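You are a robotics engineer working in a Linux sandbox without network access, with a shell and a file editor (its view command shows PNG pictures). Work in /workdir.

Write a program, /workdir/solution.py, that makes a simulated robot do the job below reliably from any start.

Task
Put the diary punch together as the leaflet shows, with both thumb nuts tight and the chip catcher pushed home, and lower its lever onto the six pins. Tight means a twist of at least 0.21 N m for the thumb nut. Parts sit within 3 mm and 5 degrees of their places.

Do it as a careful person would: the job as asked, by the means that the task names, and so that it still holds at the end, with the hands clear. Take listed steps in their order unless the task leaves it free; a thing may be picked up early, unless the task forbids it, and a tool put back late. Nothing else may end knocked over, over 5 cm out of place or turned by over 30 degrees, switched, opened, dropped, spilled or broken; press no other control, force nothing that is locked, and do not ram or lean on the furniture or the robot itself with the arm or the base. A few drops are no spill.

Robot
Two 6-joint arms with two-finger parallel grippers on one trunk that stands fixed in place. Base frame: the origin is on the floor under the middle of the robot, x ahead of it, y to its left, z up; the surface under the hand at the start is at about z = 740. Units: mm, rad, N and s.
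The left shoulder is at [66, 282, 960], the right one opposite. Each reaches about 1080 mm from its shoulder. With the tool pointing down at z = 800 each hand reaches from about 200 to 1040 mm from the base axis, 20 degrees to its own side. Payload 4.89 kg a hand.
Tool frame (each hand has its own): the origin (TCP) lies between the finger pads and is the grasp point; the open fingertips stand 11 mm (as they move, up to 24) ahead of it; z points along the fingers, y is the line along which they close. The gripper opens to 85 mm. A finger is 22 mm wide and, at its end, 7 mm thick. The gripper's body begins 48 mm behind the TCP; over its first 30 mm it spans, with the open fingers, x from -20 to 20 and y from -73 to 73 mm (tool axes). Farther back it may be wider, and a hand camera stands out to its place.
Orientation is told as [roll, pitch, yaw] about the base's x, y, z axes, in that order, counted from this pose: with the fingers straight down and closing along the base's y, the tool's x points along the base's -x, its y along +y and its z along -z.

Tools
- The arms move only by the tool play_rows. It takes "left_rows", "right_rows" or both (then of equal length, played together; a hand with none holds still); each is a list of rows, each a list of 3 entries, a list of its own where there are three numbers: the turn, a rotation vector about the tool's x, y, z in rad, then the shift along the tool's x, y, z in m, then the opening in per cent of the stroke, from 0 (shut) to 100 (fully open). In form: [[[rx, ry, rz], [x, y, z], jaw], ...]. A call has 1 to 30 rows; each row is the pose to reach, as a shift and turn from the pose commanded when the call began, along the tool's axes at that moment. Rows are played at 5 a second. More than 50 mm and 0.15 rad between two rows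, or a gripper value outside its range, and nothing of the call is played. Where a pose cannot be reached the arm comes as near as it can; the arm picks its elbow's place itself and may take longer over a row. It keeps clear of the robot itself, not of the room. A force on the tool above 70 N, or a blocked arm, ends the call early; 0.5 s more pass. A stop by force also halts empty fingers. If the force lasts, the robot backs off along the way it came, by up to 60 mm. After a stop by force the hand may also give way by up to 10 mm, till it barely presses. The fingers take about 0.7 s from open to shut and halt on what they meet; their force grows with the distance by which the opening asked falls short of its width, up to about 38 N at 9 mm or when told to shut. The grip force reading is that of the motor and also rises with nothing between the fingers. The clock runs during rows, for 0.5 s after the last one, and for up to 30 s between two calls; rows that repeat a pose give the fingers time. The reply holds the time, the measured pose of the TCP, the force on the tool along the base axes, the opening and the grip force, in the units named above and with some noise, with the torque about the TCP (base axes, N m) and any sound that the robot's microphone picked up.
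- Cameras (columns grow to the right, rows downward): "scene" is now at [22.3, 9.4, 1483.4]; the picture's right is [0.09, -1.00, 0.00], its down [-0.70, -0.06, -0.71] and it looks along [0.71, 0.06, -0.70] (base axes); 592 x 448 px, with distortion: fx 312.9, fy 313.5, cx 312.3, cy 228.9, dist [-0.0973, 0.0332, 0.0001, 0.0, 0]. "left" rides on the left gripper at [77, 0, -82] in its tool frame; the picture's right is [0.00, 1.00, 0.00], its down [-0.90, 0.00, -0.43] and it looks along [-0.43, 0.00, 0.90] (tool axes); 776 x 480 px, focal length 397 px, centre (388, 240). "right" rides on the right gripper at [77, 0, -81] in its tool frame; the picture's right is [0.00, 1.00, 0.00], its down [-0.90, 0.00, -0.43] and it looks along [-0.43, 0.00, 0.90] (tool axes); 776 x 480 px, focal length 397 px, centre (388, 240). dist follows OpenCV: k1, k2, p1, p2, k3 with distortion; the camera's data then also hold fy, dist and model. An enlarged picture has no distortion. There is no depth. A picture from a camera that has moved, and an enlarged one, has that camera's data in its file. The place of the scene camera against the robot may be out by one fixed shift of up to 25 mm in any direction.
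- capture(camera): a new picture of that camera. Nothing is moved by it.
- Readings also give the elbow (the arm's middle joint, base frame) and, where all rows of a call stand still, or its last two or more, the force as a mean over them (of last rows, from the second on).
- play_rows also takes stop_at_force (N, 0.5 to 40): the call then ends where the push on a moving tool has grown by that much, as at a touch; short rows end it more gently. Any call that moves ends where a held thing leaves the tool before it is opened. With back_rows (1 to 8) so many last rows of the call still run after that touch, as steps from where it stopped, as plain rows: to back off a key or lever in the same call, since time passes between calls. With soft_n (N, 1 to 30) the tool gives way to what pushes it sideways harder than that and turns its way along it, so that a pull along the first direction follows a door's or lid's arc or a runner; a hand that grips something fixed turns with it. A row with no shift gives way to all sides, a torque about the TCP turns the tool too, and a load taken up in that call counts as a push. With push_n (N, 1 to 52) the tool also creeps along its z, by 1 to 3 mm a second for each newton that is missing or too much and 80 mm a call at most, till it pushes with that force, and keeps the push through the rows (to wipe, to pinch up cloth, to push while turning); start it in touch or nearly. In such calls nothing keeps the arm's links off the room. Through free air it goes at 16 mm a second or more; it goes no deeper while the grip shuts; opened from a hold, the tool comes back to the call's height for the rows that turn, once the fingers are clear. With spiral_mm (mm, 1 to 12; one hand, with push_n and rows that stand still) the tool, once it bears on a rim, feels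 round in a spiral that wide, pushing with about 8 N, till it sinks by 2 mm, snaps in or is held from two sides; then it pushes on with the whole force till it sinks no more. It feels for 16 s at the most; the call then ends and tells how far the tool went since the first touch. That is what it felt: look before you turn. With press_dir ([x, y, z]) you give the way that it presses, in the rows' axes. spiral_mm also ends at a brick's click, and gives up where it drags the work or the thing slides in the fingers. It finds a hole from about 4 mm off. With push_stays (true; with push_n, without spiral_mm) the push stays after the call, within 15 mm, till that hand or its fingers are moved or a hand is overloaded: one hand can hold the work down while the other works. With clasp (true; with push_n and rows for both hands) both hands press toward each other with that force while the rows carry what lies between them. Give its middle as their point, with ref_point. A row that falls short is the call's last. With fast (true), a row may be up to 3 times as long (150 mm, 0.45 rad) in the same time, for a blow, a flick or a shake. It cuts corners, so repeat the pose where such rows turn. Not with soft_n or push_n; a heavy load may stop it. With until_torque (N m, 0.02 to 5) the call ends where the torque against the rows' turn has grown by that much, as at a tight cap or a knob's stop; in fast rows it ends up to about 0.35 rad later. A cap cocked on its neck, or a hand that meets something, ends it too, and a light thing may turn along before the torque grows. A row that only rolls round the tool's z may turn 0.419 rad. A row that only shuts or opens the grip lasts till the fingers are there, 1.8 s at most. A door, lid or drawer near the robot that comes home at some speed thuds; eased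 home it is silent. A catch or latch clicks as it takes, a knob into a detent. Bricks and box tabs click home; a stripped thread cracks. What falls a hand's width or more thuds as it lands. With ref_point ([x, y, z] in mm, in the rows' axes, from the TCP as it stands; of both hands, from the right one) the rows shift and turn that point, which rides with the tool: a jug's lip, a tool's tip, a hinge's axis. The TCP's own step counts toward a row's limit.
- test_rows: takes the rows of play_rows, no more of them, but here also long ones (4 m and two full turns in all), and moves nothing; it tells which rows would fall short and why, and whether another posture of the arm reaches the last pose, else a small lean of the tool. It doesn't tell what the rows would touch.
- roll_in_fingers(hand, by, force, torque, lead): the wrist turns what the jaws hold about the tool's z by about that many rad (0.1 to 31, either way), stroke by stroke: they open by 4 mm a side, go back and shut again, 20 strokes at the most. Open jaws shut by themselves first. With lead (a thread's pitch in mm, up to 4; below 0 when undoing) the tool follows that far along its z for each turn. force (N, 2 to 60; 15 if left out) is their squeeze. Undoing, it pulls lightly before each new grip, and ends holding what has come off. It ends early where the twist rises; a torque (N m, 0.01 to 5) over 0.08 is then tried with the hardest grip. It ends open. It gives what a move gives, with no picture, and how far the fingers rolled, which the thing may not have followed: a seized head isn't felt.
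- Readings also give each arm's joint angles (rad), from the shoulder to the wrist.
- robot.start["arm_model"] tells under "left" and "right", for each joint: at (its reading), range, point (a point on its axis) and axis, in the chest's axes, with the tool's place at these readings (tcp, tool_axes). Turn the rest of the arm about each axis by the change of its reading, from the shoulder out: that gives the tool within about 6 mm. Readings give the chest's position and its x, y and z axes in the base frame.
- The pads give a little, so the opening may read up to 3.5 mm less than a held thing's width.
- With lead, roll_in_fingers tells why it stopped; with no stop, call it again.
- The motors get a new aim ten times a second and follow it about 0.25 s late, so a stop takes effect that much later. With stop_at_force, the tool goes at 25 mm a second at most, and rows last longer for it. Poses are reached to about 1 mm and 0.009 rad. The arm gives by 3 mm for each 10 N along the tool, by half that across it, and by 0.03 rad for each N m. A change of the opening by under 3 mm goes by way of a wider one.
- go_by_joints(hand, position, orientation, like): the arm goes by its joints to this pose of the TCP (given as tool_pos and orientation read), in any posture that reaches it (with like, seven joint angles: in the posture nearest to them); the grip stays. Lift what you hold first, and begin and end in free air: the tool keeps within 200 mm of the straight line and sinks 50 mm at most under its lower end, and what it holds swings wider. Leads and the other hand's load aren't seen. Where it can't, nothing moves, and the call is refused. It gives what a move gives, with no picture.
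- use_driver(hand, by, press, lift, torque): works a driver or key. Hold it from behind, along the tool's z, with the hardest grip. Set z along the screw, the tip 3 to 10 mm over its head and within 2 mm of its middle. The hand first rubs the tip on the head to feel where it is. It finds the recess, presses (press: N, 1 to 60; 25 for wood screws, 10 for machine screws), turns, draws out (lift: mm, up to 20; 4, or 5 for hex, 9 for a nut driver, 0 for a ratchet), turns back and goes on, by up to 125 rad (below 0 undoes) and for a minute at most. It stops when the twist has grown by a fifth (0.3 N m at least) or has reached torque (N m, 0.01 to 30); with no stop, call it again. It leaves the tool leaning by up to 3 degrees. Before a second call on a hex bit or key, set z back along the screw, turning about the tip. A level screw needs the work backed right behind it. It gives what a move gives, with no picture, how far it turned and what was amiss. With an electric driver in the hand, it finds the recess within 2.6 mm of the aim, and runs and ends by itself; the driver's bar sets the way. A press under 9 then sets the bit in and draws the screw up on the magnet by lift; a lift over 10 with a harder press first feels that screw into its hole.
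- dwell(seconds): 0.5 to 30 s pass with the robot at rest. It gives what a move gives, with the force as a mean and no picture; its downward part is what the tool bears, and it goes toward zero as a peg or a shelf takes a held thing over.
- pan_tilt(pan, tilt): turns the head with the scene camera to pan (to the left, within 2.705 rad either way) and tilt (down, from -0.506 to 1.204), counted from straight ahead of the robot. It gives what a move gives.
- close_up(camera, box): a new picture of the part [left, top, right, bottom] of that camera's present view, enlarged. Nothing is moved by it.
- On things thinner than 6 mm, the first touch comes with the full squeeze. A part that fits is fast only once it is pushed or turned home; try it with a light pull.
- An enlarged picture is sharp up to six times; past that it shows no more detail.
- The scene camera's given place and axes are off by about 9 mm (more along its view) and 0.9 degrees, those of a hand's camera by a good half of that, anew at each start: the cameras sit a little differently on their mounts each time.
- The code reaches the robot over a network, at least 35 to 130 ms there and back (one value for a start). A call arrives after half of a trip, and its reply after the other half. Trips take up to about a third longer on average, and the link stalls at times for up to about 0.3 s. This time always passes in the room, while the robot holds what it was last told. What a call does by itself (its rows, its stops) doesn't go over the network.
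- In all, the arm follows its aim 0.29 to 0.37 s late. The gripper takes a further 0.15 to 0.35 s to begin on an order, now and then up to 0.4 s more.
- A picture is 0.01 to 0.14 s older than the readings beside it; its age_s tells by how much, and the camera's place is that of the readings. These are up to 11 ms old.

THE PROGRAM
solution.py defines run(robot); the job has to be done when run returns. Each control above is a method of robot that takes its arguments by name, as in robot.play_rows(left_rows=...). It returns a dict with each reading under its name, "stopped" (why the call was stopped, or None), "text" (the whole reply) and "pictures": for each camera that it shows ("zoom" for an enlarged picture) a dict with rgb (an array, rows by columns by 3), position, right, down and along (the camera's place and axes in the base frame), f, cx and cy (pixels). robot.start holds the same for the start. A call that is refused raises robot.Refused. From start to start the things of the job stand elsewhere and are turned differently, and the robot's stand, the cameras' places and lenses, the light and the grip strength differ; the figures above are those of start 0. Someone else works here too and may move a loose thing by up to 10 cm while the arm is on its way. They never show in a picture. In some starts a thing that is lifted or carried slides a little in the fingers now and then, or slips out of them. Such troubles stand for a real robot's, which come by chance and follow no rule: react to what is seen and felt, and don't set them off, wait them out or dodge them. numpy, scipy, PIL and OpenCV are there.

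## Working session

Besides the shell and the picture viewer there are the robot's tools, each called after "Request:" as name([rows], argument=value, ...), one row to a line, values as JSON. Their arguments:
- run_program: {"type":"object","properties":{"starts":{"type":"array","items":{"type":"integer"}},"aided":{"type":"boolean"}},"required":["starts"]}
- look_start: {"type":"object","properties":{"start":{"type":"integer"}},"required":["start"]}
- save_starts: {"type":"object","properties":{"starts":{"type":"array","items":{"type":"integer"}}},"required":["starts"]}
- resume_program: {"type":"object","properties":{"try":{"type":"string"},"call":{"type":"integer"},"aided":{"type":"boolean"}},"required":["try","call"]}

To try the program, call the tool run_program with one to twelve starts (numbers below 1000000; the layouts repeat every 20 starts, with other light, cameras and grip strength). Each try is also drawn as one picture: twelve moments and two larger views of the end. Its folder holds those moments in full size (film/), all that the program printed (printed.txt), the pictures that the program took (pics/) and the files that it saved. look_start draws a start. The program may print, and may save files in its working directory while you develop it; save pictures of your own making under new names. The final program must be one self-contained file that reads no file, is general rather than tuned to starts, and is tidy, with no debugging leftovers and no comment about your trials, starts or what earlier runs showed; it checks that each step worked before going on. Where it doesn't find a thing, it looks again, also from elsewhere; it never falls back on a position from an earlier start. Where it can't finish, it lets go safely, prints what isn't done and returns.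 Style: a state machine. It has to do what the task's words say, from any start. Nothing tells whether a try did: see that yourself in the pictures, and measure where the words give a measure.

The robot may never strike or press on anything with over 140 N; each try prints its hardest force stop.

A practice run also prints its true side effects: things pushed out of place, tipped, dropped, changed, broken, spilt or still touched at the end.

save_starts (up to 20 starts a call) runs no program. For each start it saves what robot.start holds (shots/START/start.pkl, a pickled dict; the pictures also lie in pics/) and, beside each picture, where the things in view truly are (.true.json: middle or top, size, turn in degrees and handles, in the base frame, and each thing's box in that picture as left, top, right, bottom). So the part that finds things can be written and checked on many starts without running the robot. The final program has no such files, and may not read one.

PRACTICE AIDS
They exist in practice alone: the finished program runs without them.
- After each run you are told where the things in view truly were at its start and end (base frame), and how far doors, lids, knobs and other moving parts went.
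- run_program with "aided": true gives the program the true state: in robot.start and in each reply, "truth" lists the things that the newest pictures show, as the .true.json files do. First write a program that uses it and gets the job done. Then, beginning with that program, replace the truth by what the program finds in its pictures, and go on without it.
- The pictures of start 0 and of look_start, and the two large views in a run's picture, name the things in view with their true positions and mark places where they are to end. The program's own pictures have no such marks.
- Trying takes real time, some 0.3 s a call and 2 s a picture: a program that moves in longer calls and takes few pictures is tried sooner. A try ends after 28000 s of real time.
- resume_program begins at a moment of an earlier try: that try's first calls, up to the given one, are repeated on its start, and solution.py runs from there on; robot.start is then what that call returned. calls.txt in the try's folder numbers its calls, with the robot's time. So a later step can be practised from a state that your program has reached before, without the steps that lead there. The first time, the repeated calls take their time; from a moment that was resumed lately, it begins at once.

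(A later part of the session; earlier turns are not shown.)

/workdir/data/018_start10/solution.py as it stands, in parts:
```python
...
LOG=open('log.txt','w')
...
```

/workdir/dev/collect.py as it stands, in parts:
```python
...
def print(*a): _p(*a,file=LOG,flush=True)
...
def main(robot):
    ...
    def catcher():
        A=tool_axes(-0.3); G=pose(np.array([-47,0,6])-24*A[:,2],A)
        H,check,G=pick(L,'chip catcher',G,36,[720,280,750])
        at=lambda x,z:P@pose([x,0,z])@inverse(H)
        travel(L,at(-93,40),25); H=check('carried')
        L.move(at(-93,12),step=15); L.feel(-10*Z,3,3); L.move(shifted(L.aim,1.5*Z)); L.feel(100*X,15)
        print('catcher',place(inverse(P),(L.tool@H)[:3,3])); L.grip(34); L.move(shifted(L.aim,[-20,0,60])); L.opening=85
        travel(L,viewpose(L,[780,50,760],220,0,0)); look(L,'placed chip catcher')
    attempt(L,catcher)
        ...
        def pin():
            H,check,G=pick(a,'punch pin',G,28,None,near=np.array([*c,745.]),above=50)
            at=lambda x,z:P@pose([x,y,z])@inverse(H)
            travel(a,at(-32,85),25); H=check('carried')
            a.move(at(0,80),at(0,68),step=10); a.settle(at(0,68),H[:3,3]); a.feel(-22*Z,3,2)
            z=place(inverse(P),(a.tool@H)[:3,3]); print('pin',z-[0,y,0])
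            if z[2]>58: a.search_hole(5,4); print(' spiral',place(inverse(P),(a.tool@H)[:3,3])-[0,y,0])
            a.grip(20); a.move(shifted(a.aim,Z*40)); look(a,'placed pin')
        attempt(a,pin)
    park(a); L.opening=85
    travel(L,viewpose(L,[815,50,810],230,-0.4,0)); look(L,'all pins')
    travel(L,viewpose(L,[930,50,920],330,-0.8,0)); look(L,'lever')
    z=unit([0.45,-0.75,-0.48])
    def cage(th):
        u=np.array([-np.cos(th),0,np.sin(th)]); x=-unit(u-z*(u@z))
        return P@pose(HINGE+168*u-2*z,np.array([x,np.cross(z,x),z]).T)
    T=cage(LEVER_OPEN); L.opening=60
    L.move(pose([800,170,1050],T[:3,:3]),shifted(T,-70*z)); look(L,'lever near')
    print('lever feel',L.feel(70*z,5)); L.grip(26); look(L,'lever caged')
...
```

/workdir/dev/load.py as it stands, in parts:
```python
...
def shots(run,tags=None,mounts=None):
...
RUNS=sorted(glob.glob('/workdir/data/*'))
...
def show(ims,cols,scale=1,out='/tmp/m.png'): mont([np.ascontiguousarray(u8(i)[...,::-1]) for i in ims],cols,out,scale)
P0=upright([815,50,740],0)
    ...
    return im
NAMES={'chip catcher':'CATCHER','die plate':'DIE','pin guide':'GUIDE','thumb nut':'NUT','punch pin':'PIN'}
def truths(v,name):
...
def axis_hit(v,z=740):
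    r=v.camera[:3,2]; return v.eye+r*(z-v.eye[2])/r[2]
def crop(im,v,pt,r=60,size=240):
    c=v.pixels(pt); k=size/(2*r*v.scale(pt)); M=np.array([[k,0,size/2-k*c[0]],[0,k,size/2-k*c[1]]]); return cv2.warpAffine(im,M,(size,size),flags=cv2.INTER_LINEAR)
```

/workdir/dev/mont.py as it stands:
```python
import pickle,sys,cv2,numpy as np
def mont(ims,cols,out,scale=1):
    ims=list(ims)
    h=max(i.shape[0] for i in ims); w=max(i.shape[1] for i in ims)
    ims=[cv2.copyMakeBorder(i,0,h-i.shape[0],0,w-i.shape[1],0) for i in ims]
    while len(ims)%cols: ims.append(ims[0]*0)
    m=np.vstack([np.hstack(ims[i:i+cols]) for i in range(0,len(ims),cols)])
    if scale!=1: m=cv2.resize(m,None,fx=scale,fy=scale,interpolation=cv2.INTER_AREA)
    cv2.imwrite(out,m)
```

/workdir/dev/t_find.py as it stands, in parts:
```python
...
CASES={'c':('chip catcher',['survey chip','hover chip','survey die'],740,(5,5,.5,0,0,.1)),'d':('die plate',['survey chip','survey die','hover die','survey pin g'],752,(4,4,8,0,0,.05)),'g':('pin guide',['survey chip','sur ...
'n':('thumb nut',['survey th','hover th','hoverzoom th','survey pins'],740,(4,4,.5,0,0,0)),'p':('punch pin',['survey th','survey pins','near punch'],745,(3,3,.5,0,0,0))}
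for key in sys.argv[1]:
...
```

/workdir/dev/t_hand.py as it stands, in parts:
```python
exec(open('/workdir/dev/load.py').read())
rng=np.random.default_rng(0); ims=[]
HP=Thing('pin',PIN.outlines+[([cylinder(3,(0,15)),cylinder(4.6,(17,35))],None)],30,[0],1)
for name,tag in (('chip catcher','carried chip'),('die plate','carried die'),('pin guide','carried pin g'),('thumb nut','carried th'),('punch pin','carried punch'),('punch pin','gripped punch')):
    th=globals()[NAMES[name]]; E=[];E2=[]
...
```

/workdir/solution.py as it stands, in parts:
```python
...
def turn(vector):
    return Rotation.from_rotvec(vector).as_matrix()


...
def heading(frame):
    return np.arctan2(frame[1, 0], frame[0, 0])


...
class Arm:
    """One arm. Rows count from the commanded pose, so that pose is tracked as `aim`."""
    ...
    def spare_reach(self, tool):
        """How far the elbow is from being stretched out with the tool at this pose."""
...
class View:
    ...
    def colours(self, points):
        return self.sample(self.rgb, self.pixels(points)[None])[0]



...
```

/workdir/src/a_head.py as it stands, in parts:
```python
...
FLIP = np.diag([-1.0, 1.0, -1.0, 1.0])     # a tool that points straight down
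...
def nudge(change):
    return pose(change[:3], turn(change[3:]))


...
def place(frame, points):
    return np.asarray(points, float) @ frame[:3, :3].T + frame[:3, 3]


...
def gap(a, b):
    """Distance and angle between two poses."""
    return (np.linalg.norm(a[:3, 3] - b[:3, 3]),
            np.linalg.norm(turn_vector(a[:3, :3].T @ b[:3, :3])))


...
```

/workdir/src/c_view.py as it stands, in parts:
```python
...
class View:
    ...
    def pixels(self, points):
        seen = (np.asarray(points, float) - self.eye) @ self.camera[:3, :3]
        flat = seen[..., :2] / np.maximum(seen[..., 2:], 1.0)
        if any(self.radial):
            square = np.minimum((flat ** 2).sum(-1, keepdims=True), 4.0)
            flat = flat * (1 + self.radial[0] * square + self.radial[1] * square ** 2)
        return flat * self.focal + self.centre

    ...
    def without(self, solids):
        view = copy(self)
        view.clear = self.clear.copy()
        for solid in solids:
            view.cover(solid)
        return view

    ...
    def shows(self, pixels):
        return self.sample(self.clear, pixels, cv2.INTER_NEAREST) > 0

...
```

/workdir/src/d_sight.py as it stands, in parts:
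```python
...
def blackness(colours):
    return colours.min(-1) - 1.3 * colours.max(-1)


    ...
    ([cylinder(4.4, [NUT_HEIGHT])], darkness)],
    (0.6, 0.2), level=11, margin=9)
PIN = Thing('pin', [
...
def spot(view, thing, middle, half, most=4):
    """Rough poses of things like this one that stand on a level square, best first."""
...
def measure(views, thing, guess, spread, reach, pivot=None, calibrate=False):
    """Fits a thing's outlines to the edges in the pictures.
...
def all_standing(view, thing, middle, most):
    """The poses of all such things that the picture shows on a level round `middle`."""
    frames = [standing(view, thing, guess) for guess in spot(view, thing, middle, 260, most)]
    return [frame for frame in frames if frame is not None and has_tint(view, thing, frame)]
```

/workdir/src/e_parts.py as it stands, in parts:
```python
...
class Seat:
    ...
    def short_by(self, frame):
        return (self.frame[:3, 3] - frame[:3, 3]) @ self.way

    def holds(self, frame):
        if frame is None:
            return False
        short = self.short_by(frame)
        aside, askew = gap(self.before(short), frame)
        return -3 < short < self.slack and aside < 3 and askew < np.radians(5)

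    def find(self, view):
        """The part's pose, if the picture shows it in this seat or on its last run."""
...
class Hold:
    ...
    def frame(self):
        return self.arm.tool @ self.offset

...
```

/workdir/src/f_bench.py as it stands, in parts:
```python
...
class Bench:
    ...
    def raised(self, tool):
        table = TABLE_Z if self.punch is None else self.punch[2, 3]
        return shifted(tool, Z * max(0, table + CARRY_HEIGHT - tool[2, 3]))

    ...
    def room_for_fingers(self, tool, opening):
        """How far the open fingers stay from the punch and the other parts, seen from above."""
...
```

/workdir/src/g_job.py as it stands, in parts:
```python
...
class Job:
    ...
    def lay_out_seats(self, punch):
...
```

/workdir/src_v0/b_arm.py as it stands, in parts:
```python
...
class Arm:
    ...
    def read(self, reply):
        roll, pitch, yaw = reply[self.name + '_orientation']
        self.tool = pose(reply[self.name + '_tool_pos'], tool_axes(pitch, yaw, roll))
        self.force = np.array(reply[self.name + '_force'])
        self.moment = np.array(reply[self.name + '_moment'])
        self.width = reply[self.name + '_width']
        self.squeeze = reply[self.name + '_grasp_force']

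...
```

```bash
cd /workdir && cat > dev/t_seat.py <<'E'
exec(open('/workdir/dev/load.py').read())
class J: pass
j=J(); Job.lay_out_seats(j,P0)
seats={'catcher':[j.catcher],'die':[j.die],'guide':[j.guide],'nut':j.nuts,'pin':j.pins}
names={'catcher':'chip catcher','die':'die plate','guide':'pin guide','nut':'thumb nut','pin':'punch pin'}
tags={'catcher':['calib','placed chip','placed pin g','all pins'],'die':['placed chip','placed die'],'guide':['placed die','placed pin g'],'nut':['placed pin g','tight','on stud','all pins'],'pin':['placed pin','all pins']}
for k,ss in seats.items():
    res={}; t0=time.time(); n=0
    for run in RUNS:
        for v in shots(run,tags[k]):
            if v.tag=='calib' and v.i not in (0,2): continue
            for s in ss:
                c=v.pixels(place(s.frame,Z*s.part.thing.level)); 
                if not(0<c[0]<776 and 0<c[1]<480): continue
                tr=[T for T in truths(v,names[k]) if np.linalg.norm(T[:2,3]-s.frame[:2,3])<5]
                f=s.find(v); n+=1
                key=(v.tag,'there' if tr else 'absent','holds' if s.holds(f) else 'run' if f is not None else 'none')
                res.setdefault(key,[]).append((v.run[-7:],v.i,None if f is None else round(float(s.short_by(f)),1)))
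    print(k,round((time.time()-t0)/n,2))
    for key,r in sorted(res.items()):
        z=[x[2] for x in r if x[2] is not None]
        print('  ',key,len(r),(min(z),max(z)) if z else '',r[:3] if (key[1]=='there')!=(key[2]!='none') else '')
E
python3 dev/t_seat.py
```

```text
catcher 0.2
   ('all pins', 'there', 'holds') 2 (0.6, 0.6) 
   ('calib', 'absent', 'none') 28  
   ('placed chip catcher', 'there', 'holds') 14 (-0.4, 0.8) 
   ('placed pin guide', 'there', 'holds') 14 (0.4, 1.2) 
die 0.21
   ('placed chip catcher', 'absent', 'none') 14  
   ('placed die plate', 'there', 'holds') 14 (0.1, 1.9) 
guide 0.17
   ('placed die plate', 'absent', 'none') 14  
   ('placed pin guide', 'there', 'holds') 14 (0.2, 1.9) 
nut 0.09
   ('all pins', 'there', 'holds') 4 (-0.1, 0.5) 
   ('on stud', 'there', 'holds') 16 (1.4, 2.5) 
   ('on stud', 'there', 'run') 40 (3.5, 9.5) 
   ('placed pin guide', 'absent', 'none') 28  
   ('tight', 'there', 'holds') 17 (-0.4, 2.0) 
pin 0.08
   ('all pins', 'there', 'holds') 12 (0.6, 1.2) 
   ('placed pin', 'absent', 'none') 28  
   ('placed pin', 'there', 'holds') 41 (0.2, 1.7) 
   ('placed pin', 'there', 'run') 1 (7.5, 7.5) 
   ('placed pin guide', 'absent', 'none') 84  
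```

```bash
cd /workdir && cat > dev/t_loose.py <<'E'
exec(open('/workdir/dev/load.py').read())
names={CATCHER_PART:'chip catcher',DIE_PART:'die plate',GUIDE_PART:'pin guide',NUT_PART:'thumb nut',PIN_PART:'punch pin'}
stat={p:[0,[],[],[]] for p in PARTS}; t0=time.time(); n=0
for run in RUNS:
    for v in shots(run,['survey']):
        if v.tag not in('survey','survey thumb nut','survey pins','survey pin guide'): continue
        w=v.without([place(P0,PUNCH_BODY)]); n+=1
        for part in PARTS:
            ts=[T for T in truths(v,names[part]) if T[2,3]<755 and not(abs(T[1,3]-50)<5 and T[0,3]>790)]
            for fl in part.floors:
                f=all_standing(w,part.thing,axis_hit(v,740)+Z*fl,part.count+3)
                if f: break
            for F in f:
                d=[gap(F,T)[0] for T in ts]
                if d and min(d)<5: stat[part][0]+=1; stat[part][3].append(min(d))
                else: stat[part][1].append((v.run[-7:],v.i,v.tag,F[:3,3].round().tolist()))
            for T in ts:
                if not any(gap(F,T)[0]<5 for F in f) and w.shows(w.pixels(place(T,np.vstack(part.thing.outlines[0][0])))[None]).all() and np.linalg.norm(T[:2,3]-axis_hit(v)[:2])<240: stat[part][2].append((v.run[-7:],v.i,v.tag,T[:2,3].tolist()))
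print('time',(time.time()-t0)/n)
for p,s in stat.items(): print(names[p],'found',s[0],'err',np.percentile(s[3],[50,100]),'false',len(s[1]),s[1][:4],'missed',len(s[2]),s[2][:4])
E
python3 dev/t_loose.py
```

```text
time 4.794927227363158
chip catcher found 14 err [0.53 0.99] false 0 [] missed 0 []
die plate found 14 err [0.49 1.21] false 0 [] missed 0 []
pin guide found 29 err [0.52 1.03] false 0 [] missed 0 []
thumb nut found 77 err [0.63 1.78] false 0 [] missed 3 [('start13', 9, 'survey', [770.0, -160.0]), ('start13', 9, 'survey', [727.0, -216.0]), ('_start6', 34, 'survey thumb nut', [613.0, -175.0])]
punch pin found 358 err [0.64 1.73] false 0 [] missed 2 [('start15', 38, 'survey thumb nut', [810.0, -170.0]), ('_start8', 29, 'survey thumb nut', [860.0, -170.0])]
```

```bash
cd /workdir && cat > /tmp/a.py <<'E'
exec(open('/workdir/dev/load.py').read())
ims=[]
for run,i in (('018_start13',9),('018_start6',34),('015_start4',None)):
  for v in shots(run):
    if v.i!=i: continue
    for T in truths(v,'thumb nut'):
        if T[2,3]>750: continue
        c=spot(v,NUT,axis_hit(v),260,8); k=[j for j,g in enumerate(c) if gap(g,T)[0]<6]
        s=measure([v],NUT,T,(4,4,.3,0,0,0),5); print(run,T[:2,3],'rank',k,s.support,s.frame[:3,3]-T[:3,3])
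        ims.append(crop(v.rgb,v,T[:3,3],40,300))
    ims.append(cv2.resize(v.rgb,(485,300))[:,92:392])
show(ims,3)
E
python3 /tmp/a.py
```

```text
018_start13 [ 770. -160.] rank [] [np.float64(0.4), np.float64(0.5)] [ 0.29  0.84 -0.  ]
018_start13 [ 727. -216.] rank [0] [np.float64(0.5483870967741935), np.float64(0.375)] [ 0.64 -0.78  0.  ]
018_start6 [ 613. -175.] rank [0] [np.float64(0.6470588235294118), np.float64(0.5)] [-0.28 -0.22  0.01]
```

View /tmp/m.png

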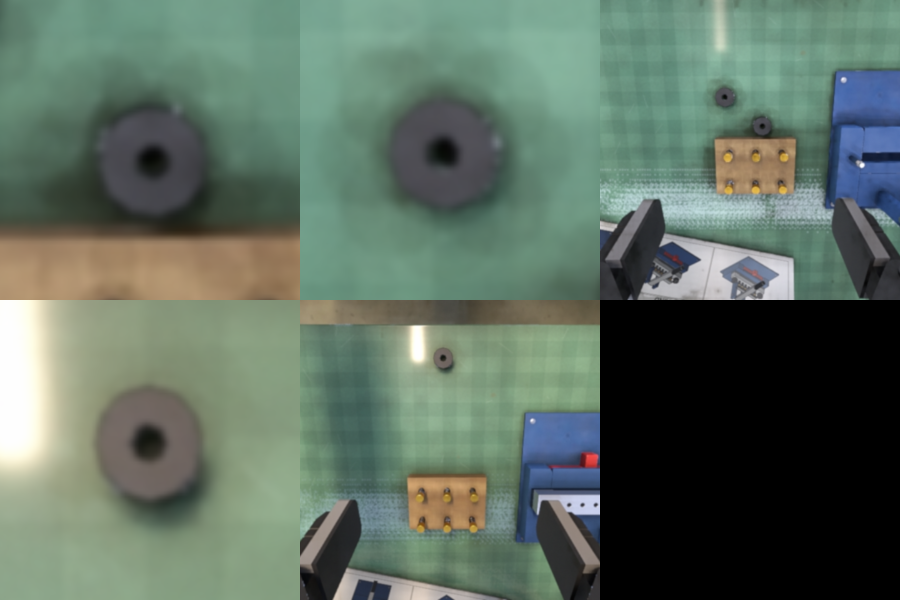

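```bash
cd /workdir && cat > /tmp/a.py <<'E'
exec(open('/workdir/dev/load.py').read())
V=[v for run in RUNS for v in shots(run,['survey','hover th','hoverzoom th','gripped th','carried th','on stud','tight','all pins']) if v.tag in('survey','survey pins') or 'th' in v.tag or v.tag in('on stud','tight','all pins')]
for v in V: v.picture=None; v.rgb=v.rgb.astype(np.float16)
for a,b in ((1,0),(0.5,100),(0.3,100),(0.3,60)):
    sh=lambda c:a*blackness(c)+b*(np.minimum(c[...,0],c[...,2])-c[...,1])/(c.mean(-1)+15)
    th=replace(NUT,outlines=[(NUT.outlines[0][0],sh),NUT.outlines[1]])
    R={}; FP=[]; ranks=[]
    for v0 in V:
        v=copy(v0); v.rgb=v0.rgb.astype(np.float32)
        ts=truths(v,'thumb nut'); tag=v.tag.split()[0]
        w=v.without([place(P0,PUNCH_BODY)]) if tag=='survey' else v
        ok=[T for T in ts if (tag=='survey' and T[2,3]<745 and w.shows(w.pixels(place(T,th.outlines[0][0][0]))[None]).all()) or (tag!='survey' and np.linalg.norm(T[:2,3]-v.arm.tool[:2,3])<(15 if tag!='all' else 300))]
        for T in ok:
            s=measure([w],th,T@nudge([1,-1,0,0,0,0]),(4,4,.3 if tag not in('on','tight','all') else 4,0,0,0),5); R.setdefault(tag,[]).append([*s.support,*(s.frame[:3,3]-T[:3,3])])
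        if tag=='survey':
            c=spot(w,th,axis_hit(v),260,6)
            for T in ok:
                if np.linalg.norm(T[:2,3]-axis_hit(v)[:2])<240: ranks.append(([j for j,g in enumerate(c) if gap(g,T)[0]<6]+[9])[0])
            for g in c:
                if all(gap(g,T)[0]>12 for T in ts): FP.append(measure([w],th,g,(4,4,.3,0,0,0),5).support)
    print(a,b,'ranks',np.bincount(ranks),'FP',np.array(sorted([f for f in FP if f[1]>=.2],reverse=True)[:3]).tolist())
    for t,r in R.items(): r=np.array(r); print('   ',t,len(r),'min',r.min(0)[:2],'p10',np.percentile(r,10,axis=0)[:2],'bias',r.mean(0)[2:],'sd',r.std(0)[2:])
E
python3 /tmp/a.py
```

```text
1 0 ranks [50 25  0  0  0  0  0  0  0  1] FP [[0.3333333333333333, 0.25], [0.3, 0.5], [0.3, 0.3125]]
    survey 79 min [0.4  0.19] p10 [0.72 0.55] bias [ 0.11 -0.17  0.  ] sd [0.61 0.48 0.  ]
    gripped 21 min [0.84 0.8 ] p10 [0.87 0.93] bias [ 0.18  0.06 -0.05] sd [0.41 0.27 0.09]
    carried 22 min [0.39 0.28] p10 [0.79 0.9 ] bias [0.08 0.09 0.13] sd [0.57 0.33 0.1 ]
    on 56 min [0.85 0.58] p10 [0.88 0.81] bias [-0.06 -0.46  0.73] sd [0.24 0.2  0.69]
    tight 17 min [0.77 0.54] p10 [0.81 0.68] bias [-0.11 -0.23  0.4 ] sd [0.23 0.25 0.58]
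    all 4 min [0.96 0.88] p10 [0.97 0.91] bias [ 0.04 -0.04 -0.03] sd [0.32 0.5  0.1 ]
    hover 16 min [0.7  0.68] p10 [0.88 0.97] bias [0.01 0.03 0.02] sd [0.32 0.41 0.01]
    hoverzoom 16 min [0.68 0.8 ] p10 [0.79 0.87] bias [0.01 0.02 0.04] sd [0.3  0.4  0.02]
0.5 100 ranks [50 26] FP [[0.4, 0.25], [0.3448275862068966, 0.375], [0.3142857142857143, 0.4375]]
    survey 79 min [0.53 0.19] p10 [0.72 0.56] bias [ 0.22  0.03 -0.  ] sd [0.61 0.44 0.01]
    gripped 21 min [0.77 0.82] p10 [0.79 0.94] bias [0.16 0.06 0.04] sd [0.41 0.26 0.11]
    carried 22 min [0.31 0.26] p10 [0.75 0.91] bias [0.14 0.09 0.15] sd [0.6  0.33 0.07]
    on 56 min [0.74 0.58] p10 [0.83 0.79] bias [-0.07 -0.5   0.77] sd [0.28 0.29 0.73]
    tight 17 min [0.73 0.62] p10 [0.74 0.7 ] bias [-0.39 -0.22  0.78] sd [0.37 0.34 0.65]
    all 4 min [0.82 0.88] p10 [0.86 0.91] bias [ 0.56 -0.11 -0.57] sd [0.41 0.75 0.36]
    hover 16 min [0.83 0.89] p10 [0.91 0.92] bias [-0.02  0.05 -0.01] sd [0.33 0.43 0.02]
    hoverzoom 16 min [0.75 0.72] p10 [0.78 0.88] bias [-0.05  0.01  0.07] sd [0.31 0.41 0.04]
0.3 100 ranks [50 26] FP [[0.3448275862068966, 0.3125], [0.2857142857142857, 0.25], [0.27586206896551724, 0.4375]]
    survey 79 min [0.61 0.19] p10 [0.67 0.5 ] bias [ 0.19  0.08 -0.  ] sd [0.61 0.43 0.01]
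    gripped 21 min [0.67 0.81] p10 [0.75 0.94] bias [0.11 0.05 0.1 ] sd [0.43 0.28 0.1 ]
    carried 22 min [0.27 0.26] p10 [0.7  0.91] bias [0.2  0.1  0.13] sd [0.62 0.33 0.06]
    on 56 min [0.59 0.58] p10 [0.73 0.8 ] bias [-0.06 -0.56  0.83] sd [0.29 0.29 0.7 ]
    tight 17 min [0.58 0.61] p10 [0.64 0.7 ] bias [-0.44 -0.23  0.85] sd [0.35 0.35 0.6 ]
    all 4 min [0.75 0.88] p10 [0.78 0.91] bias [ 0.74 -0.19 -0.76] sd [0.45 0.82 0.47]
    hover 16 min [0.77 0.72] p10 [0.84 0.92] bias [-0.07  0.06 -0.01] sd [0.35 0.43 0.02]
    hoverzoom 16 min [0.7  0.73] p10 [0.75 0.89] bias [-0.07  0.01  0.08] sd [0.31 0.42 0.04]
0.3 60 ranks [50 26] FP [[0.3142857142857143, 0.25], [0.3103448275862069, 0.375], [0.25, 0.4375]]
    survey 79 min [0.5  0.19] p10 [0.72 0.5 ] bias [ 0.2   0.02 -0.  ] sd [0.59 0.44 0.01]
    gripped 21 min [0.65 0.8 ] p10 [0.68 0.94] bias [0.18 0.05 0.03] sd [0.43 0.27 0.08]
    carried 22 min [0.28 0.26] p10 [0.69 0.91] bias [0.16 0.09 0.14] sd [0.62 0.34 0.06]
    on 56 min [0.59 0.53] p10 [0.72 0.78] bias [-0.07 -0.64  0.91] sd [0.3  0.24 0.67]
    tight 17 min [0.6  0.57] p10 [0.6  0.69] bias [-0.43 -0.25  0.81] sd [0.29 0.34 0.54]
    all 4 min [0.75 0.88] p10 [0.78 0.91] bias [ 0.51 -0.16 -0.54] sd [0.4  0.73 0.42]
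    hover 16 min [0.78 0.89] p10 [0.82 0.92] bias [-0.03  0.04 -0.01] sd [0.34 0.42 0.01]
    hoverzoom 16 min [0.6  0.75] p10 [0.64 0.88] bias [-0.03  0.01  0.05] sd [0.31 0.4  0.03]
```

```bash
cd /workdir && python3 - <<'E'
p='src/d_sight.py'; s=open(p).read()
s=s.replace('''    return colours.min(-1) - 1.3 * colours.max(-1)
''','''    """High for black, and low for any colour, even where it lies in deep shadow."""
    red, green, blue = np.moveaxis(colours, -1, 0)
    hue = (np.minimum(red, blue) - green) / (colours.mean(-1) + 15)
    return 0.6 * colours.min(-1) - 0.8 * colours.max(-1) + 100 * hue
''')
s=s.replace("(0.6, 0.2), level=11","(0.5, 0.15), level=11")
open(p,'w').write(s)
E
cat > dev/spy.py <<'E'


# ---- development logging
import pickle, builtins, traceback, time
np.set_printoptions(suppress=True,precision=1,linewidth=200)
META=[]; LOG=open('log.txt','w')
def log(*a): builtins.print(*a,file=LOG,flush=True)
def print(*a): log('PRINT',SPY.last['t'],*a); builtins.print(*a)
class Spy:
    def __init__(s,r): s.r=r; s.start=r.start; s.Refused=r.Refused; s.last=r.start; s.n=0; s.job=None; s.truth=[]
    def __getattr__(s,n):
        f=getattr(s.r,n)
        def g(**k):
            s.n+=1
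            r=f(**k)
            if 't' in r: s.last=r
            st=r.get('stopped')
            if st and 'changed by' not in st and 'torque grew' not in st: log('   stop:',r['t'],st[:110])
            ex=[l for l in r['text'].split('\n') if 'sound' in l or 'heard' in l or 'thud' in l or 'click' in l or 'crack' in l]
            if ex: log('   sound:',s.last['t'],ex)
            if n in('capture','close_up'):
                p=list(r['pictures'].values())[0]; s.truth=r.get('truth',[])
                tag=s.job.state.name+' '+'/'.join(f.name for f in traceback.extract_stack()[:-1] if f.name in('calibrate','survey','sight_again','follow_slide','examine','lever_angle'))
                arm=[a for a in s.job.bench.arms if a.name==k['camera']]
                META.append(dict(tag=tag,cam=k['camera'],mount=arm[0].mount.copy() if arm else None,pic={a:b for a,b in p.items() if a!='rgb'},truth=s.truth,read={a:b for a,b in s.last.items() if a not in('pictures','text','truth','arm_model')}))
                log(' pic',len(META)-1,'call',s.n,'t',s.last['t'],tag,k['camera'])
            return r
        return g
TRUE={'chip catcher':'chip catcher','die plate':'die plate','pin guide':'pin guide','thumb nut':'thumb nut','pin':'punch pin'}
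def error(thing,F):
    best=None
    for t in SPY.truth:
        if t['name']==TRUE.get(thing.name):
            c=np.array([*t['centre'][:2],t['foot_top_z'][0]])
            if 'catch' in t['name']: c=c+11*turn(Z*np.radians(t['yaw']+90))[:,0]
            if best is None or np.linalg.norm(F[:3,3]-c)<np.linalg.norm(best[0]): best=(F[:3,3]-c,t.get('tilt'))
    return '' if best is None else 'err %s tilt %s'%best
def best_sighting(view,thing,guesses,spread,reach,pivot=None):
    ss=[measure([view],thing,g,spread,reach,pivot) for g in guesses]
    b=max(filter(None,ss),key=lambda s:sum(s.support),default=None); s=b or max(ss,key=lambda s:sum(s.support))
    if b or 'survey' not in META[-1]['tag']:
        log('    see' if b else '    NOT',thing.name,len(ss),s.frame[:3,3],'d',s.frame[:3,3]-guesses[0][:3,3],'%.1f'%np.degrees(gap(s.frame,guesses[0])[1]),'sup',[round(float(x),2) for x in s.support],error(thing,s.frame))
    return b.frame if b else None
def wrap(cls,name,after):
    f=getattr(cls,name); static=isinstance(cls.__dict__[name],staticmethod)
    def g(*a,**k):
        r=f(*a,**k); log('  ',SPY.last['t'],name,*after(r,*a,**k)); return r
    setattr(cls,name,staticmethod(g) if static else g)
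wrap(Bench,'calibrate',lambda r,b,a:(a.name,b.punch[:3,3],np.degrees(heading(b.punch))))
wrap(Bench,'choose_grasp',lambda r,b,p,f,s:(r[0].name,'yaw %.2f'%heading(r[1]@r[2]@FLIP),'room %.1f'%b.room_for_fingers(r[1]@r[2],p.opening),'reach %.0f %.0f'%(r[0].spare_reach(b.raised(r[1]@r[2])),r[0].spare_reach(b.raised(s.frame@r[2])))))
wrap(Bench,'take',lambda r,b,f,s:(s.part.thing.name,'w',b.hold.arm.width,b.hold.arm.squeeze))
wrap(Bench,'push_home',lambda r,b,s:(b.hold.frame[:3,3]-s.frame[:3,3],b.hold.arm.force))
wrap(Arm,'search_hole',lambda r,a,*k:('SPIRAL',a.tool[:3,3]))
wrap(Job,'twist_nut',lambda r,a,o:(r,a.squeeze))
wrap(Job,'lever_angle',lambda r,j,a,e:(r if r is None else np.degrees(r),))
_play=Arm.play
def play(a,poses,**o):
    r=_play(a,poses,**o)
    if 'until_torque' in o: log('     stroke',a.width,a.squeeze,a.force,a.moment[2],bool(r))
    return r
Arm.play=play
def run(robot):
    global SPY
    SPY=Spy(robot); t0=time.process_time()
    try:
        SPY.job=Job(SPY); SPY.job.run()
    except Exception: log('CRASH',traceback.format_exc()); builtins.print('CRASH')
    finally: pickle.dump(META,open('meta.pkl','wb')); log('calls',SPY.n,'cpu',time.process_time()-t0)
E
cat > dev/build.sh <<'E'
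cd /workdir; cat src/[a-g]_*.py > solution.py; [ "$1" = spy ] && cat dev/spy.py >> solution.py; [ -n "$2" ] && cat $2 >> solution.py; python3 -c "import ast;ast.parse(open('solution.py').read())"; wc -l solution.py
E
sh dev/build.sh spy; python3 -m pyflakes solution.py 2>&1 | head
```

```text
1320 solution.py
python3.13: No module named pyflakes
```

Request:
run_program(starts=[16,17], aided=true)

```text
start 16: the program ran to its end; ended at 856 s after 437 calls; force stops 0; side effects: none; picture: runs/020_start16/film.png
truly, at the start (base frame, mm): chip catcher middle [654.0, 270.0, 750.0], turned -107.0 degrees; die plate middle [890.0, 290.0, 756.0], turned -90.0 degrees; pin guide middle [799.0, 337.0, 750.0], turned -102.0 degrees; punch pin middle [810.0, -130.0, 768.0], turned -90.0 degrees; punch pin middle [810.0, -170.0, 768.0], turned -90.0 degrees; punch pin middle [810.0, -210.0, 768.0], turned -90.0 degrees; punch pin middle [860.0, -130.0, 768.0], turned -90.0 degrees; punch pin middle [860.0, -170.0, 768.0], turned -90.0 degrees; punch pin middle [860.0, -210.0, 768.0], turned -90.0 degrees; thumb nut middle [751.0, -129.0, 749.0], turned -104.0 degrees; thumb nut middle [764.0, -243.0, 749.0], turned -119.0 degrees
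truly, at the end (base frame, mm): chip catcher middle [796.0, 49.0, 756.0], turned -90.0 degrees; die plate middle [815.0, 49.0, 780.0], turned -90.0 degrees; pin guide middle [815.0, 50.0, 795.0], turned -90.0 degrees; punch pin middle [815.0, 97.0, 812.0], turned -90.0 degrees; punch pin middle [815.0, 59.0, 812.0], turned -90.0 degrees; punch pin middle [815.0, 21.0, 812.0], turned -90.0 degrees; punch pin middle [816.0, 79.0, 812.0], turned -83.0 degrees; punch pin middle [815.0, 40.0, 812.0], turned -90.0 degrees; punch pin middle [816.0, 2.0, 812.0], turned -90.0 degrees; thumb nut middle [815.0, -28.0, 814.0], turned -109.0 degrees; thumb nut middle [815.0, 128.0, 814.0], turned -154.0 degrees
truly, parts that move: diary punch lever turns from 0 (shut) to 125 (open) degrees: 125 at the start, -0 to 125 on the way, -0 at the end
Setback in "push the chip catcher home": the part slipped out of the fingers.
Setback in "lay the die plate on": the part slipped out of the fingers.
The punch is together and its lever is down.

start 17: the program ran to its end; ended at 1090 s after 523 calls; force stops 0; side effects: none; picture: runs/020_start17/film.png
truly, at the start (base frame, mm): chip catcher middle [660.0, 266.0, 750.0], turned -91.0 degrees; die plate middle [890.0, 290.0, 756.0], turned -90.0 degrees; pin guide middle [815.0, 292.0, 750.0], turned -97.0 degrees; punch pin middle [810.0, -130.0, 768.0], turned -90.0 degrees; punch pin middle [810.0, -170.0, 768.0], turned -90.0 degrees; punch pin middle [810.0, -210.0, 768.0], turned -90.0 degrees; punch pin middle [860.0, -130.0, 768.0], turned -90.0 degrees; punch pin middle [860.0, -170.0, 768.0], turned -90.0 degrees; punch pin middle [860.0, -210.0, 768.0], turned -90.0 degrees; thumb nut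 middle [638.0, -26.0, 749.0], turned -121.0 degrees; thumb nut middle [741.0, -111.0, 749.0], turned -93.0 degrees
truly, at the end (base frame, mm): chip catcher middle [796.0, 50.0, 756.0], turned -90.0 degrees; die plate middle [815.0, 50.0, 780.0], turned -90.0 degrees; pin guide middle [816.0, 49.0, 795.0], turned -90.0 degrees; punch pin middle [815.0, 96.0, 812.0], turned -92.0 degrees; punch pin middle [815.0, 77.0, 812.0], turned -82.0 degrees; punch pin middle [816.0, 39.0, 812.0], turned -101.0 degrees; punch pin middle [856.0, -126.0, 764.0], turned 12.0 degrees; punch pin middle [816.0, 58.0, 812.0], turned -98.0 degrees; punch pin middle [816.0, 20.0, 812.0], turned -90.0 degrees; thumb nut middle [815.0, 128.0, 814.0], turned -147.0 degrees; thumb nut middle [815.0, -28.0, 814.0], turned -116.0 degrees
truly, parts that move: diary punch lever turns from 0 (shut) to 125 (open) degrees: 125 at the start, 125 to 125 on the way, 125 at the end
Setback in "push the chip catcher home": the part slipped out of the fingers.
Setback in "put the pins in": the part slipped out of the fingers.
Setback in "put the pins in": the pin is no longer where it was seen.
Setback in "put the pins in": no loose pin is to be seen.
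Setback in "put the pins in": no loose pin is to be seen.
Setback in "put the pins in": no loose pin is to be seen.
Setback in "put the pins in": the pin is no longer where it was seen.
Setback in "put the pins in": no loose pin is to be seen.
Setback in "put the pins in": the pin is no longer where it was seen.
Not done: put the pins in; look the punch over; lower the lever.
```

```bash
cd /workdir && cp -r runs/020_start1[67] data/ && grep -v "stroke" runs/020_start16/log.txt | cut -c1-170 | head -150
```

```text
 pic 0 call 3 t 6.8 FIND_PUNCH  scene
 pic 1 call 5 t 12.2 FIND_PUNCH calibrate right
 pic 2 call 7 t 16.4 FIND_PUNCH calibrate right
 pic 3 call 9 t 20.9 FIND_PUNCH calibrate right
 pic 4 call 11 t 24.7 FIND_PUNCH calibrate right
   24.7 calibrate right [815.3  49.8 739.9] -0.11019190501320422
 pic 5 call 13 t 28.6 FIND_PUNCH survey right
    see thumb nut 1 [ 764.2 -243.4  739.9] d [-0.6 -0.3  0. ] 0.0 sup [0.94, 0.94] err [ 0.2 -0.4 -0.1] tilt 0
    see thumb nut 1 [ 751.2 -128.5  739.9] d [-0.6 -0.4  0. ] 0.0 sup [0.97, 0.88] err [ 0.2  0.5 -0.1] tilt 0
    see pin 1 [ 810.6 -170.2  744.9] d [-0.3 -0.1 -0. ] 0.0 sup [0.75, 0.94] err [ 0.6 -0.2 -0.1] tilt 0
    see pin 1 [ 810.6 -210.5  744.9] d [-0.3  0.1 -0. ] 0.0 sup [0.56, 0.88] err [ 0.6 -0.5 -0.1] tilt 0
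    see pin 1 [ 810.4 -130.4  744.9] d [-0.4 -0.8 -0. ] 0.0 sup [0.56, 1.0] err [ 0.4 -0.4 -0.1] tilt 0
    see pin 1 [ 860.2 -210.1  744.9] d [-0.2  0.5 -0. ] 0.0 sup [0.5, 1.0] err [ 0.2 -0.1 -0.1] tilt 0
    see pin 1 [ 860.4 -130.5  744.9] d [-0.  -0.2  0. ] 0.0 sup [0.56, 1.0] err [ 0.4 -0.5 -0.1] tilt 0
    see pin 1 [ 860.3 -170.4  744.9] d [-0.   0.4 -0. ] 0.0 sup [0.69, 0.94] err [ 0.3 -0.4 -0.1] tilt 0
 pic 6 call 16 t 42.6 FIND_PUNCH calibrate left
 pic 7 call 18 t 46.7 FIND_PUNCH calibrate left
 pic 8 call 20 t 51.2 FIND_PUNCH calibrate left
 pic 9 call 22 t 55.1 FIND_PUNCH calibrate left
   55.1 calibrate left [815.   49.7 739.7] 0.0630147921312392
 pic 10 call 24 t 59.2 FIND_PUNCH survey left
    see chip catcher 1 [664.2 266.9 739.8] d [ 0.4 -0.7  0.1] 1.8 sup [1.0] err [-0.3  0.1 -0.2] tilt 0
    see die plate 1 [889.6 289.9 751.8] d [-0.2  0.3  0.1] 0.1 sup [0.95, 0.91] err [-0.4 -0.1 -0.2] tilt 0
    see die plate 1 [798.8 337.1 751.8] d [ 0.3 -0.   0.1] 0.4 sup [1.0, 1.0] err [-91.2  47.1  -0.2] tilt 0
    see pin guide 1 [889.9 289.9 739.8] d [0.1 0.2 0.1] 0.1 sup [0.61, 0.9] err [ 90.9 -47.1  -0.2] tilt 0
    see pin guide 1 [799.  337.3 739.9] d [0.5 0.1 0.1] 0.4 sup [0.99, 1.0] err [ 0.   0.3 -0.1] tilt 0
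   59.2 choose_grasp left yaw -0.29 room 120.1 reach 404 184
 pic 11 call 26 t 68.1 CATCHER sight_again left
    see chip catcher 1 [664.2 267.1 740. ] d [-0.   0.2  0.2] 0.0 sup [0.89] err [-0.3  0.3 -0. ] tilt 0
 pic 12 call 29 t 72.1 CATCHER sight_again left
    see chip catcher 1 [664.6 267.  739.5] d [ 0.4 -0.1 -0.4] 0.3 sup [0.69] err [ 0.1  0.2 -0.5] tilt 0
   73.8 take chip catcher w 17.9 21.4
   stop: 81.2 stopped in row 24 (left hand): the held thing left the tool; the commanded pose is now the measured one
PRINT 81.2 Setback in "push the chip catcher home": the part slipped out of the fingers.
 pic 13 call 36 t 87.4 CATCHER examine left
    NOT chip catcher 1 [807.8  49.6 745.8] d [ 0.7 -0.   0. ] 0.0 sup [0.09] err [86.9  3.5 -0.2] tilt 0
    NOT chip catcher 21 [807.8  49.6 745.8] d [ 0.7 -0.   0. ] 0.0 sup [0.09] err [86.9  3.5 -0.2] tilt 0
 pic 14 call 38 t 90.2 CATCHER examine left
    NOT chip catcher 1 [808.4  49.5 745.7] d [ 1.3 -0.1  0. ] 0.0 sup [0.13] err [87.5  3.4 -0.3] tilt 0
    NOT chip catcher 21 [808.4  49.5 745.7] d [ 1.3 -0.1  0. ] 0.0 sup [0.13] err [87.5  3.4 -0.3] tilt 0
 pic 15 call 40 t 94.2 CATCHER examine left
    NOT chip catcher 1 [808.   49.6 745.7] d [ 1. -0.  0.] 0.0 sup [0.29] err [87.2  3.5 -0.3] tilt 0
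    NOT chip catcher 21 [808.   49.6 745.7] d [ 1. -0.  0.] 0.0 sup [0.29] err [87.2  3.5 -0.3] tilt 0
 pic 16 call 42 t 98.7 CATCHER survey left
 pic 17 call 44 t 102.3 CATCHER survey left
 pic 18 call 46 t 106.3 CATCHER survey left
 pic 19 call 48 t 110.7 CATCHER survey left
 pic 20 call 50 t 116.0 CATCHER survey left
    see chip catcher 1 [721.3  45.9 745.8] d [ 4.3 -1.6  0.1] 0.5 sup [0.95] err [ 0.5 -0.2 -0.2] tilt 0
   116.0 choose_grasp left yaw -0.18 room -1.4 reach 263 184
 pic 21 call 52 t 120.8 CATCHER sight_again left
    see chip catcher 1 [720.   45.7 745.9] d [-1.3 -0.2  0.1] 0.2 sup [0.91] err [-0.8 -0.4 -0.1] tilt 0
 pic 22 call 55 t 124.8 CATCHER sight_again left
    see chip catcher 1 [720.2  45.8 745.5] d [ 0.2  0.1 -0.4] 0.1 sup [0.84] err [-0.6 -0.3 -0.5] tilt 0
   126.7 take chip catcher w 18.0 20.6
 pic 23 call 59 t 131.8 CATCHER follow_slide left
    see chip catcher 1 [695.6  49.8 769.7] d [ 1.4 -0.1 -1. ] 0.2 sup [0.98] err [ 0.6 -0.2 -0.3] tilt 0
   147.1 push_home [ 0.7 -0.7  0. ] [-12.7   1.8   0.6]
 pic 24 call 69 t 150.8 CATCHER examine left
    see chip catcher 1 [806.5  49.  745.5] d [-0.5 -0.7 -0.2] 0.1 sup [0.99] err [-0.5 -0.  -0.5] tilt 0
   150.8 choose_grasp left yaw -1.57 room 48.0 reach 63 62
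 pic 25 call 71 t 156.7 DIE sight_again left
    see die plate 1 [889.4 290.2 751.9] d [-0.2  0.3  0.1] 0.1 sup [0.96, 0.94] err [-0.6  0.2 -0.1] tilt 0
 pic 26 call 74 t 160.7 DIE sight_again left
    see die plate 1 [889.6 290.3 752.3] d [0.3 0.2 0.3] 0.0 sup [0.92, 0.85] err [-0.4  0.3  0.3] tilt 0
   162.5 take die plate w 29.7 21.1
   stop: 166.5 stopped in row 9 (left hand): the held thing left the tool; the commanded pose is now the measured one
PRINT 166.5 Setback in "lay the die plate on": the part slipped out of the fingers.
 pic 27 call 81 t 175.3 DIE examine left
    NOT die plate 1 [815.2  49.7 775. ] d [ 0.2  0.  -0.8] 0.0 sup [0.05, 0.45] err [ -73.8 -240.3   23. ] tilt 0
    NOT die plate 11 [815.2  49.7 775. ] d [ 0.2  0.  -0.8] 0.0 sup [0.05, 0.45] err [ -73.8 -240.3   23. ] tilt 0
 pic 28 call 83 t 178.3 DIE examine left
    NOT die plate 1 [815.5  49.6 777.1] d [ 0.5 -0.1  1.3] 0.1 sup [0.28, 0.14] err [ -73.5 -240.4   25.1] tilt 0
    NOT die plate 11 [815.   49.5 796.3] d [ 0.  -0.2 20.6] 0.1 sup [0.13, 0.52] err [ -74.  -240.5   44.3] tilt 0
 pic 29 call 85 t 182.4 DIE examine left
    NOT die plate 1 [815.7  50.1 777. ] d [0.7 0.5 1.3] 0.0 sup [0.16, 0.05] err [ -73.3 -239.9   25. ] tilt 0
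    NOT die plate 11 [818.5  49.3 785. ] d [ 3.5 -0.4  9.3] 0.1 sup [0.1, 0.55] err [ -70.5 -240.7   33. ] tilt 0
 pic 30 call 87 t 187.0 DIE survey left
    see die plate 1 [888.5 290.3 751.8] d [-0.3  0.4  0.1] 0.0 sup [0.95, 0.9] err [-0.5  0.3 -0.2] tilt 0
    see die plate 1 [798.8 337.1 751.8] d [-0.  -0.3  0.1] 0.4 sup [0.96, 1.0] err [-90.2  47.1  -0.2] tilt 0
   187.0 choose_grasp left yaw -1.57 room 46.9 reach 64 62
 pic 31 call 89 t 194.6 DIE sight_again left
    see die plate 1 [888.8 290.4 752.1] d [0.2 0.1 0.3] 0.1 sup [0.94, 0.93] err [-0.2  0.4  0.1] tilt 0
 pic 32 call 92 t 198.6 DIE sight_again left
    see die plate 1 [888.5 290.7 752.4] d [-0.2  0.3  0.2] 0.0 sup [0.92, 0.94] err [-0.5  0.7  0.4] tilt 0
   200.3 take die plate w 30.1 21.2
 pic 33 call 96 t 207.2 DIE follow_slide left
    see die plate 1 [784.5  49.3 839. ] d [-0.1  0.1  0.2] 0.1 sup [0.7, 0.87] err [-0.5  0.3  0. ] tilt 0
   217.2 push_home [-0.2 -0.1  0.5] [-0.3  0.2 -3.9]
 pic 34 call 104 t 220.5 DIE examine left
    see die plate 1 [814.8  49.7 776.3] d [-0.3  0.1  0.6] 0.1 sup [0.73, 0.98] err [-0.2  0.7  0.3] tilt 0
   220.5 choose_grasp left yaw -1.79 room 169.3 reach 157 62
 pic 35 call 106 t 225.0 GUIDE sight_again left
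    see pin guide 1 [799.  337.4 740.1] d [-0.   0.1  0.2] 0.0 sup [0.93, 1.0] err [-0.   0.4  0.1] tilt 0
 pic 36 call 109 t 229.0 GUIDE sight_again left
    see pin guide 1 [799.  337.6 740.2] d [0.  0.3 0.2] 0.0 sup [0.92, 1.0] err [0.  0.6 0.2] tilt 0
   230.7 take pin guide w 30.1 20.3
 pic 37 call 113 t 237.7 GUIDE follow_slide left
    see pin guide 1 [782.5  50.  838.4] d [-0.   0.3  0.2] 0.1 sup [0.99, 0.99] err [-0.5  0.   0.4] tilt 0
   244.9 push_home [0.2 0.4 0.3] [-0.2 -0.5 -1.6]
 pic 38 call 119 t 248.2 GUIDE examine left
    see pin guide 1 [815.6  50.1 785.3] d [0.5 0.4 0.5] 0.1 sup [0.92, 1.0] err [0.6 0.1 0.3] tilt 0
   248.2 choose_grasp right yaw 0.25 room 9.8 reach 232 134
 pic 39 call 122 t 258.4 SET_NUT sight_again right
    see thumb nut 1 [ 750.8 -128.9  739.9] d [-0.5 -0.3  0. ] 0.0 sup [0.75, 0.94] err [-0.2  0.1 -0.1] tilt 0
 pic 40 call 125 t 262.5 SET_NUT sight_again right
    see thumb nut 1 [ 750.3 -129.   740. ] d [-0.4 -0.1  0.1] 0.0 sup [0.81, 0.96] err [-0.7  0.   0. ] tilt 0
   264.2 take thumb nut w 26.9 20.8
 pic 41 call 129 t 269.6 SET_NUT follow_slide right
    see thumb nut 1 [783.7 -27.8 841.1] d [-0.5 -0.1  0.5] 0.6 sup [0.91, 1.0] err [-0.3  0.2  1.1] tilt 0
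   279.2 push_home [-0.6 -0.1  8.6] [-0.7  0.   0.5]
 pic 42 call 139 t 282.5 SET_NUT examine right
    NOT thumb nut 1 [814.8 -28.2 803.2] d [-0.3  0.2 -1.6] 0.0 sup [0.26, 0.06] err [-0.2 -0.2 -8.8] tilt 0
    see thumb nut 3 [814.4 -28.3 813.2] d [-0.7  0.   8.5] 0.0 sup [0.94, 1.0] err [-0.6 -0.3  1.2] tilt 0
   434.8 twist_nut 0.44 21.2
 pic 43 call 220 t 441.7 TIGHTEN_NUT examine right
    see thumb nut 1 [814.7 -28.  805.3] d [-0.4  0.4  0.6] 0.0 sup [0.74, 1.0] err [-0.3  0.   0.3] tilt 0
   441.7 choose_grasp right yaw 0.50 room 14.2 reach 254 52
 pic 44 call 222 t 445.6 SET_NUT sight_again right
    see thumb nut 1 [ 763.8 -243.   739.9] d [-0.4  0.3  0. ] 0.0 sup [0.73, 1.0] err [-0.2 -0.  -0.1] tilt 0
 pic 45 call 225 t 449.6 SET_NUT sight_again right
    see thumb nut 1 [ 763.7 -243.   740. ] d [-0.1  0.   0.1] 0.0 sup [0.77, 1.0] err [-0.3 -0.   0. ] tilt 0
   451.3 take thumb nut w 27.1 21.0
 pic 46 call 229 t 458.7 SET_NUT follow_slide right
    see thumb nut 1 [781.7 127.8 838.5] d [-0.8 -0.3  0.6] 0.1 sup [0.97, 0.96] err [-0.3 -0.2  0.5] tilt 1
   468.3 push_home [-0.6 -0.6  7.7] [-0.1  0.9  0.5]
 pic 47 call 239 t 471.6 SET_NUT examine right
    NOT thumb nut 1 [814.8 127.5 804.1] d [-0.2 -0.1 -0.6] 0.0 sup [0.24, 0.13] err [-0.2 -0.5 -7.9] tilt 0
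    see thumb nut 3 [815.  127.8 812.8] d [0.  0.1 8.1] 0.0 sup [0.92, 1.0] err [-0.  -0.2  0.8] tilt 0
   603.6 twist_nut 0.45 20.6
 pic 48 call 305 t 609.3 TIGHTEN_NUT examine left
    see thumb nut 1 [814.6 127.7 805.2] d [-0.4 -0.   0.5] 0.0 sup [0.8, 0.92] err [-0.4 -0.3  0.2] tilt 0
   609.3 choose_grasp right yaw 1.57 room -8.2 reach 129 41
 pic 49 call 308 t 619.3 PINS sight_again right
    see pin 1 [ 809.8 -130.1  745. ] d [-0.6  0.3  0.1] 0.0 sup [0.88, 0.88] err [-0.2 -0.1 -0. ] tilt 0
 pic 50 call 311 t 623.3 PINS sight_again right
    see pin 1 [ 809.7 -129.4  745.1] d [-0.1  0.7  0.1] 0.0 sup [0.71, 0.98] err [-0.3  0.6  0.1] tilt 0
   624.9 take pin w 12.0 20.8
 pic 51 call 315 t 631.0 PINS follow_slide right
    see pin 1 [784.7  96.1 828.7] d [-0.3  0.2  0.2] 0.4 sup [0.93, 0.98, 0.45] err [-0.3  0.1 -0.3] tilt 1
   641.8 push_home [0.6 0.2 0.6] [0.1 0.9 1.3]
 pic 52 call 325 t 645.0 PINS examine right
    see pin 1 [815.3  96.8 789.4] d [ 0.4 -0.3  1.2] 0.0 sup [0.97, 0.81] err [ 0.3 -0.2  0.4] tilt 0
   645.0 choose_grasp right yaw 1.57 room 2.6 reach 82 50
 pic 53 call 327 t 648.7 PINS sight_again right
    see pin 1 [ 859.9 -130.   745. ] d [-0.5  0.5  0.1] 0.0 sup [0.78, 0.88] err [-0.1 -0.  -0. ] tilt 0
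 pic 54 call 330 t 652.7 PINS sight_again right
    see pin 1 [ 859.7 -129.9  745.1] d [-0.2  0.1  0.1] 0.0 sup [0.8, 0.98] err [-0.3  0.1  0.1] tilt 0
   654.4 take pin w 12.3 20.3
 pic 55 call 334 t 660.4 PINS follow_slide right
```

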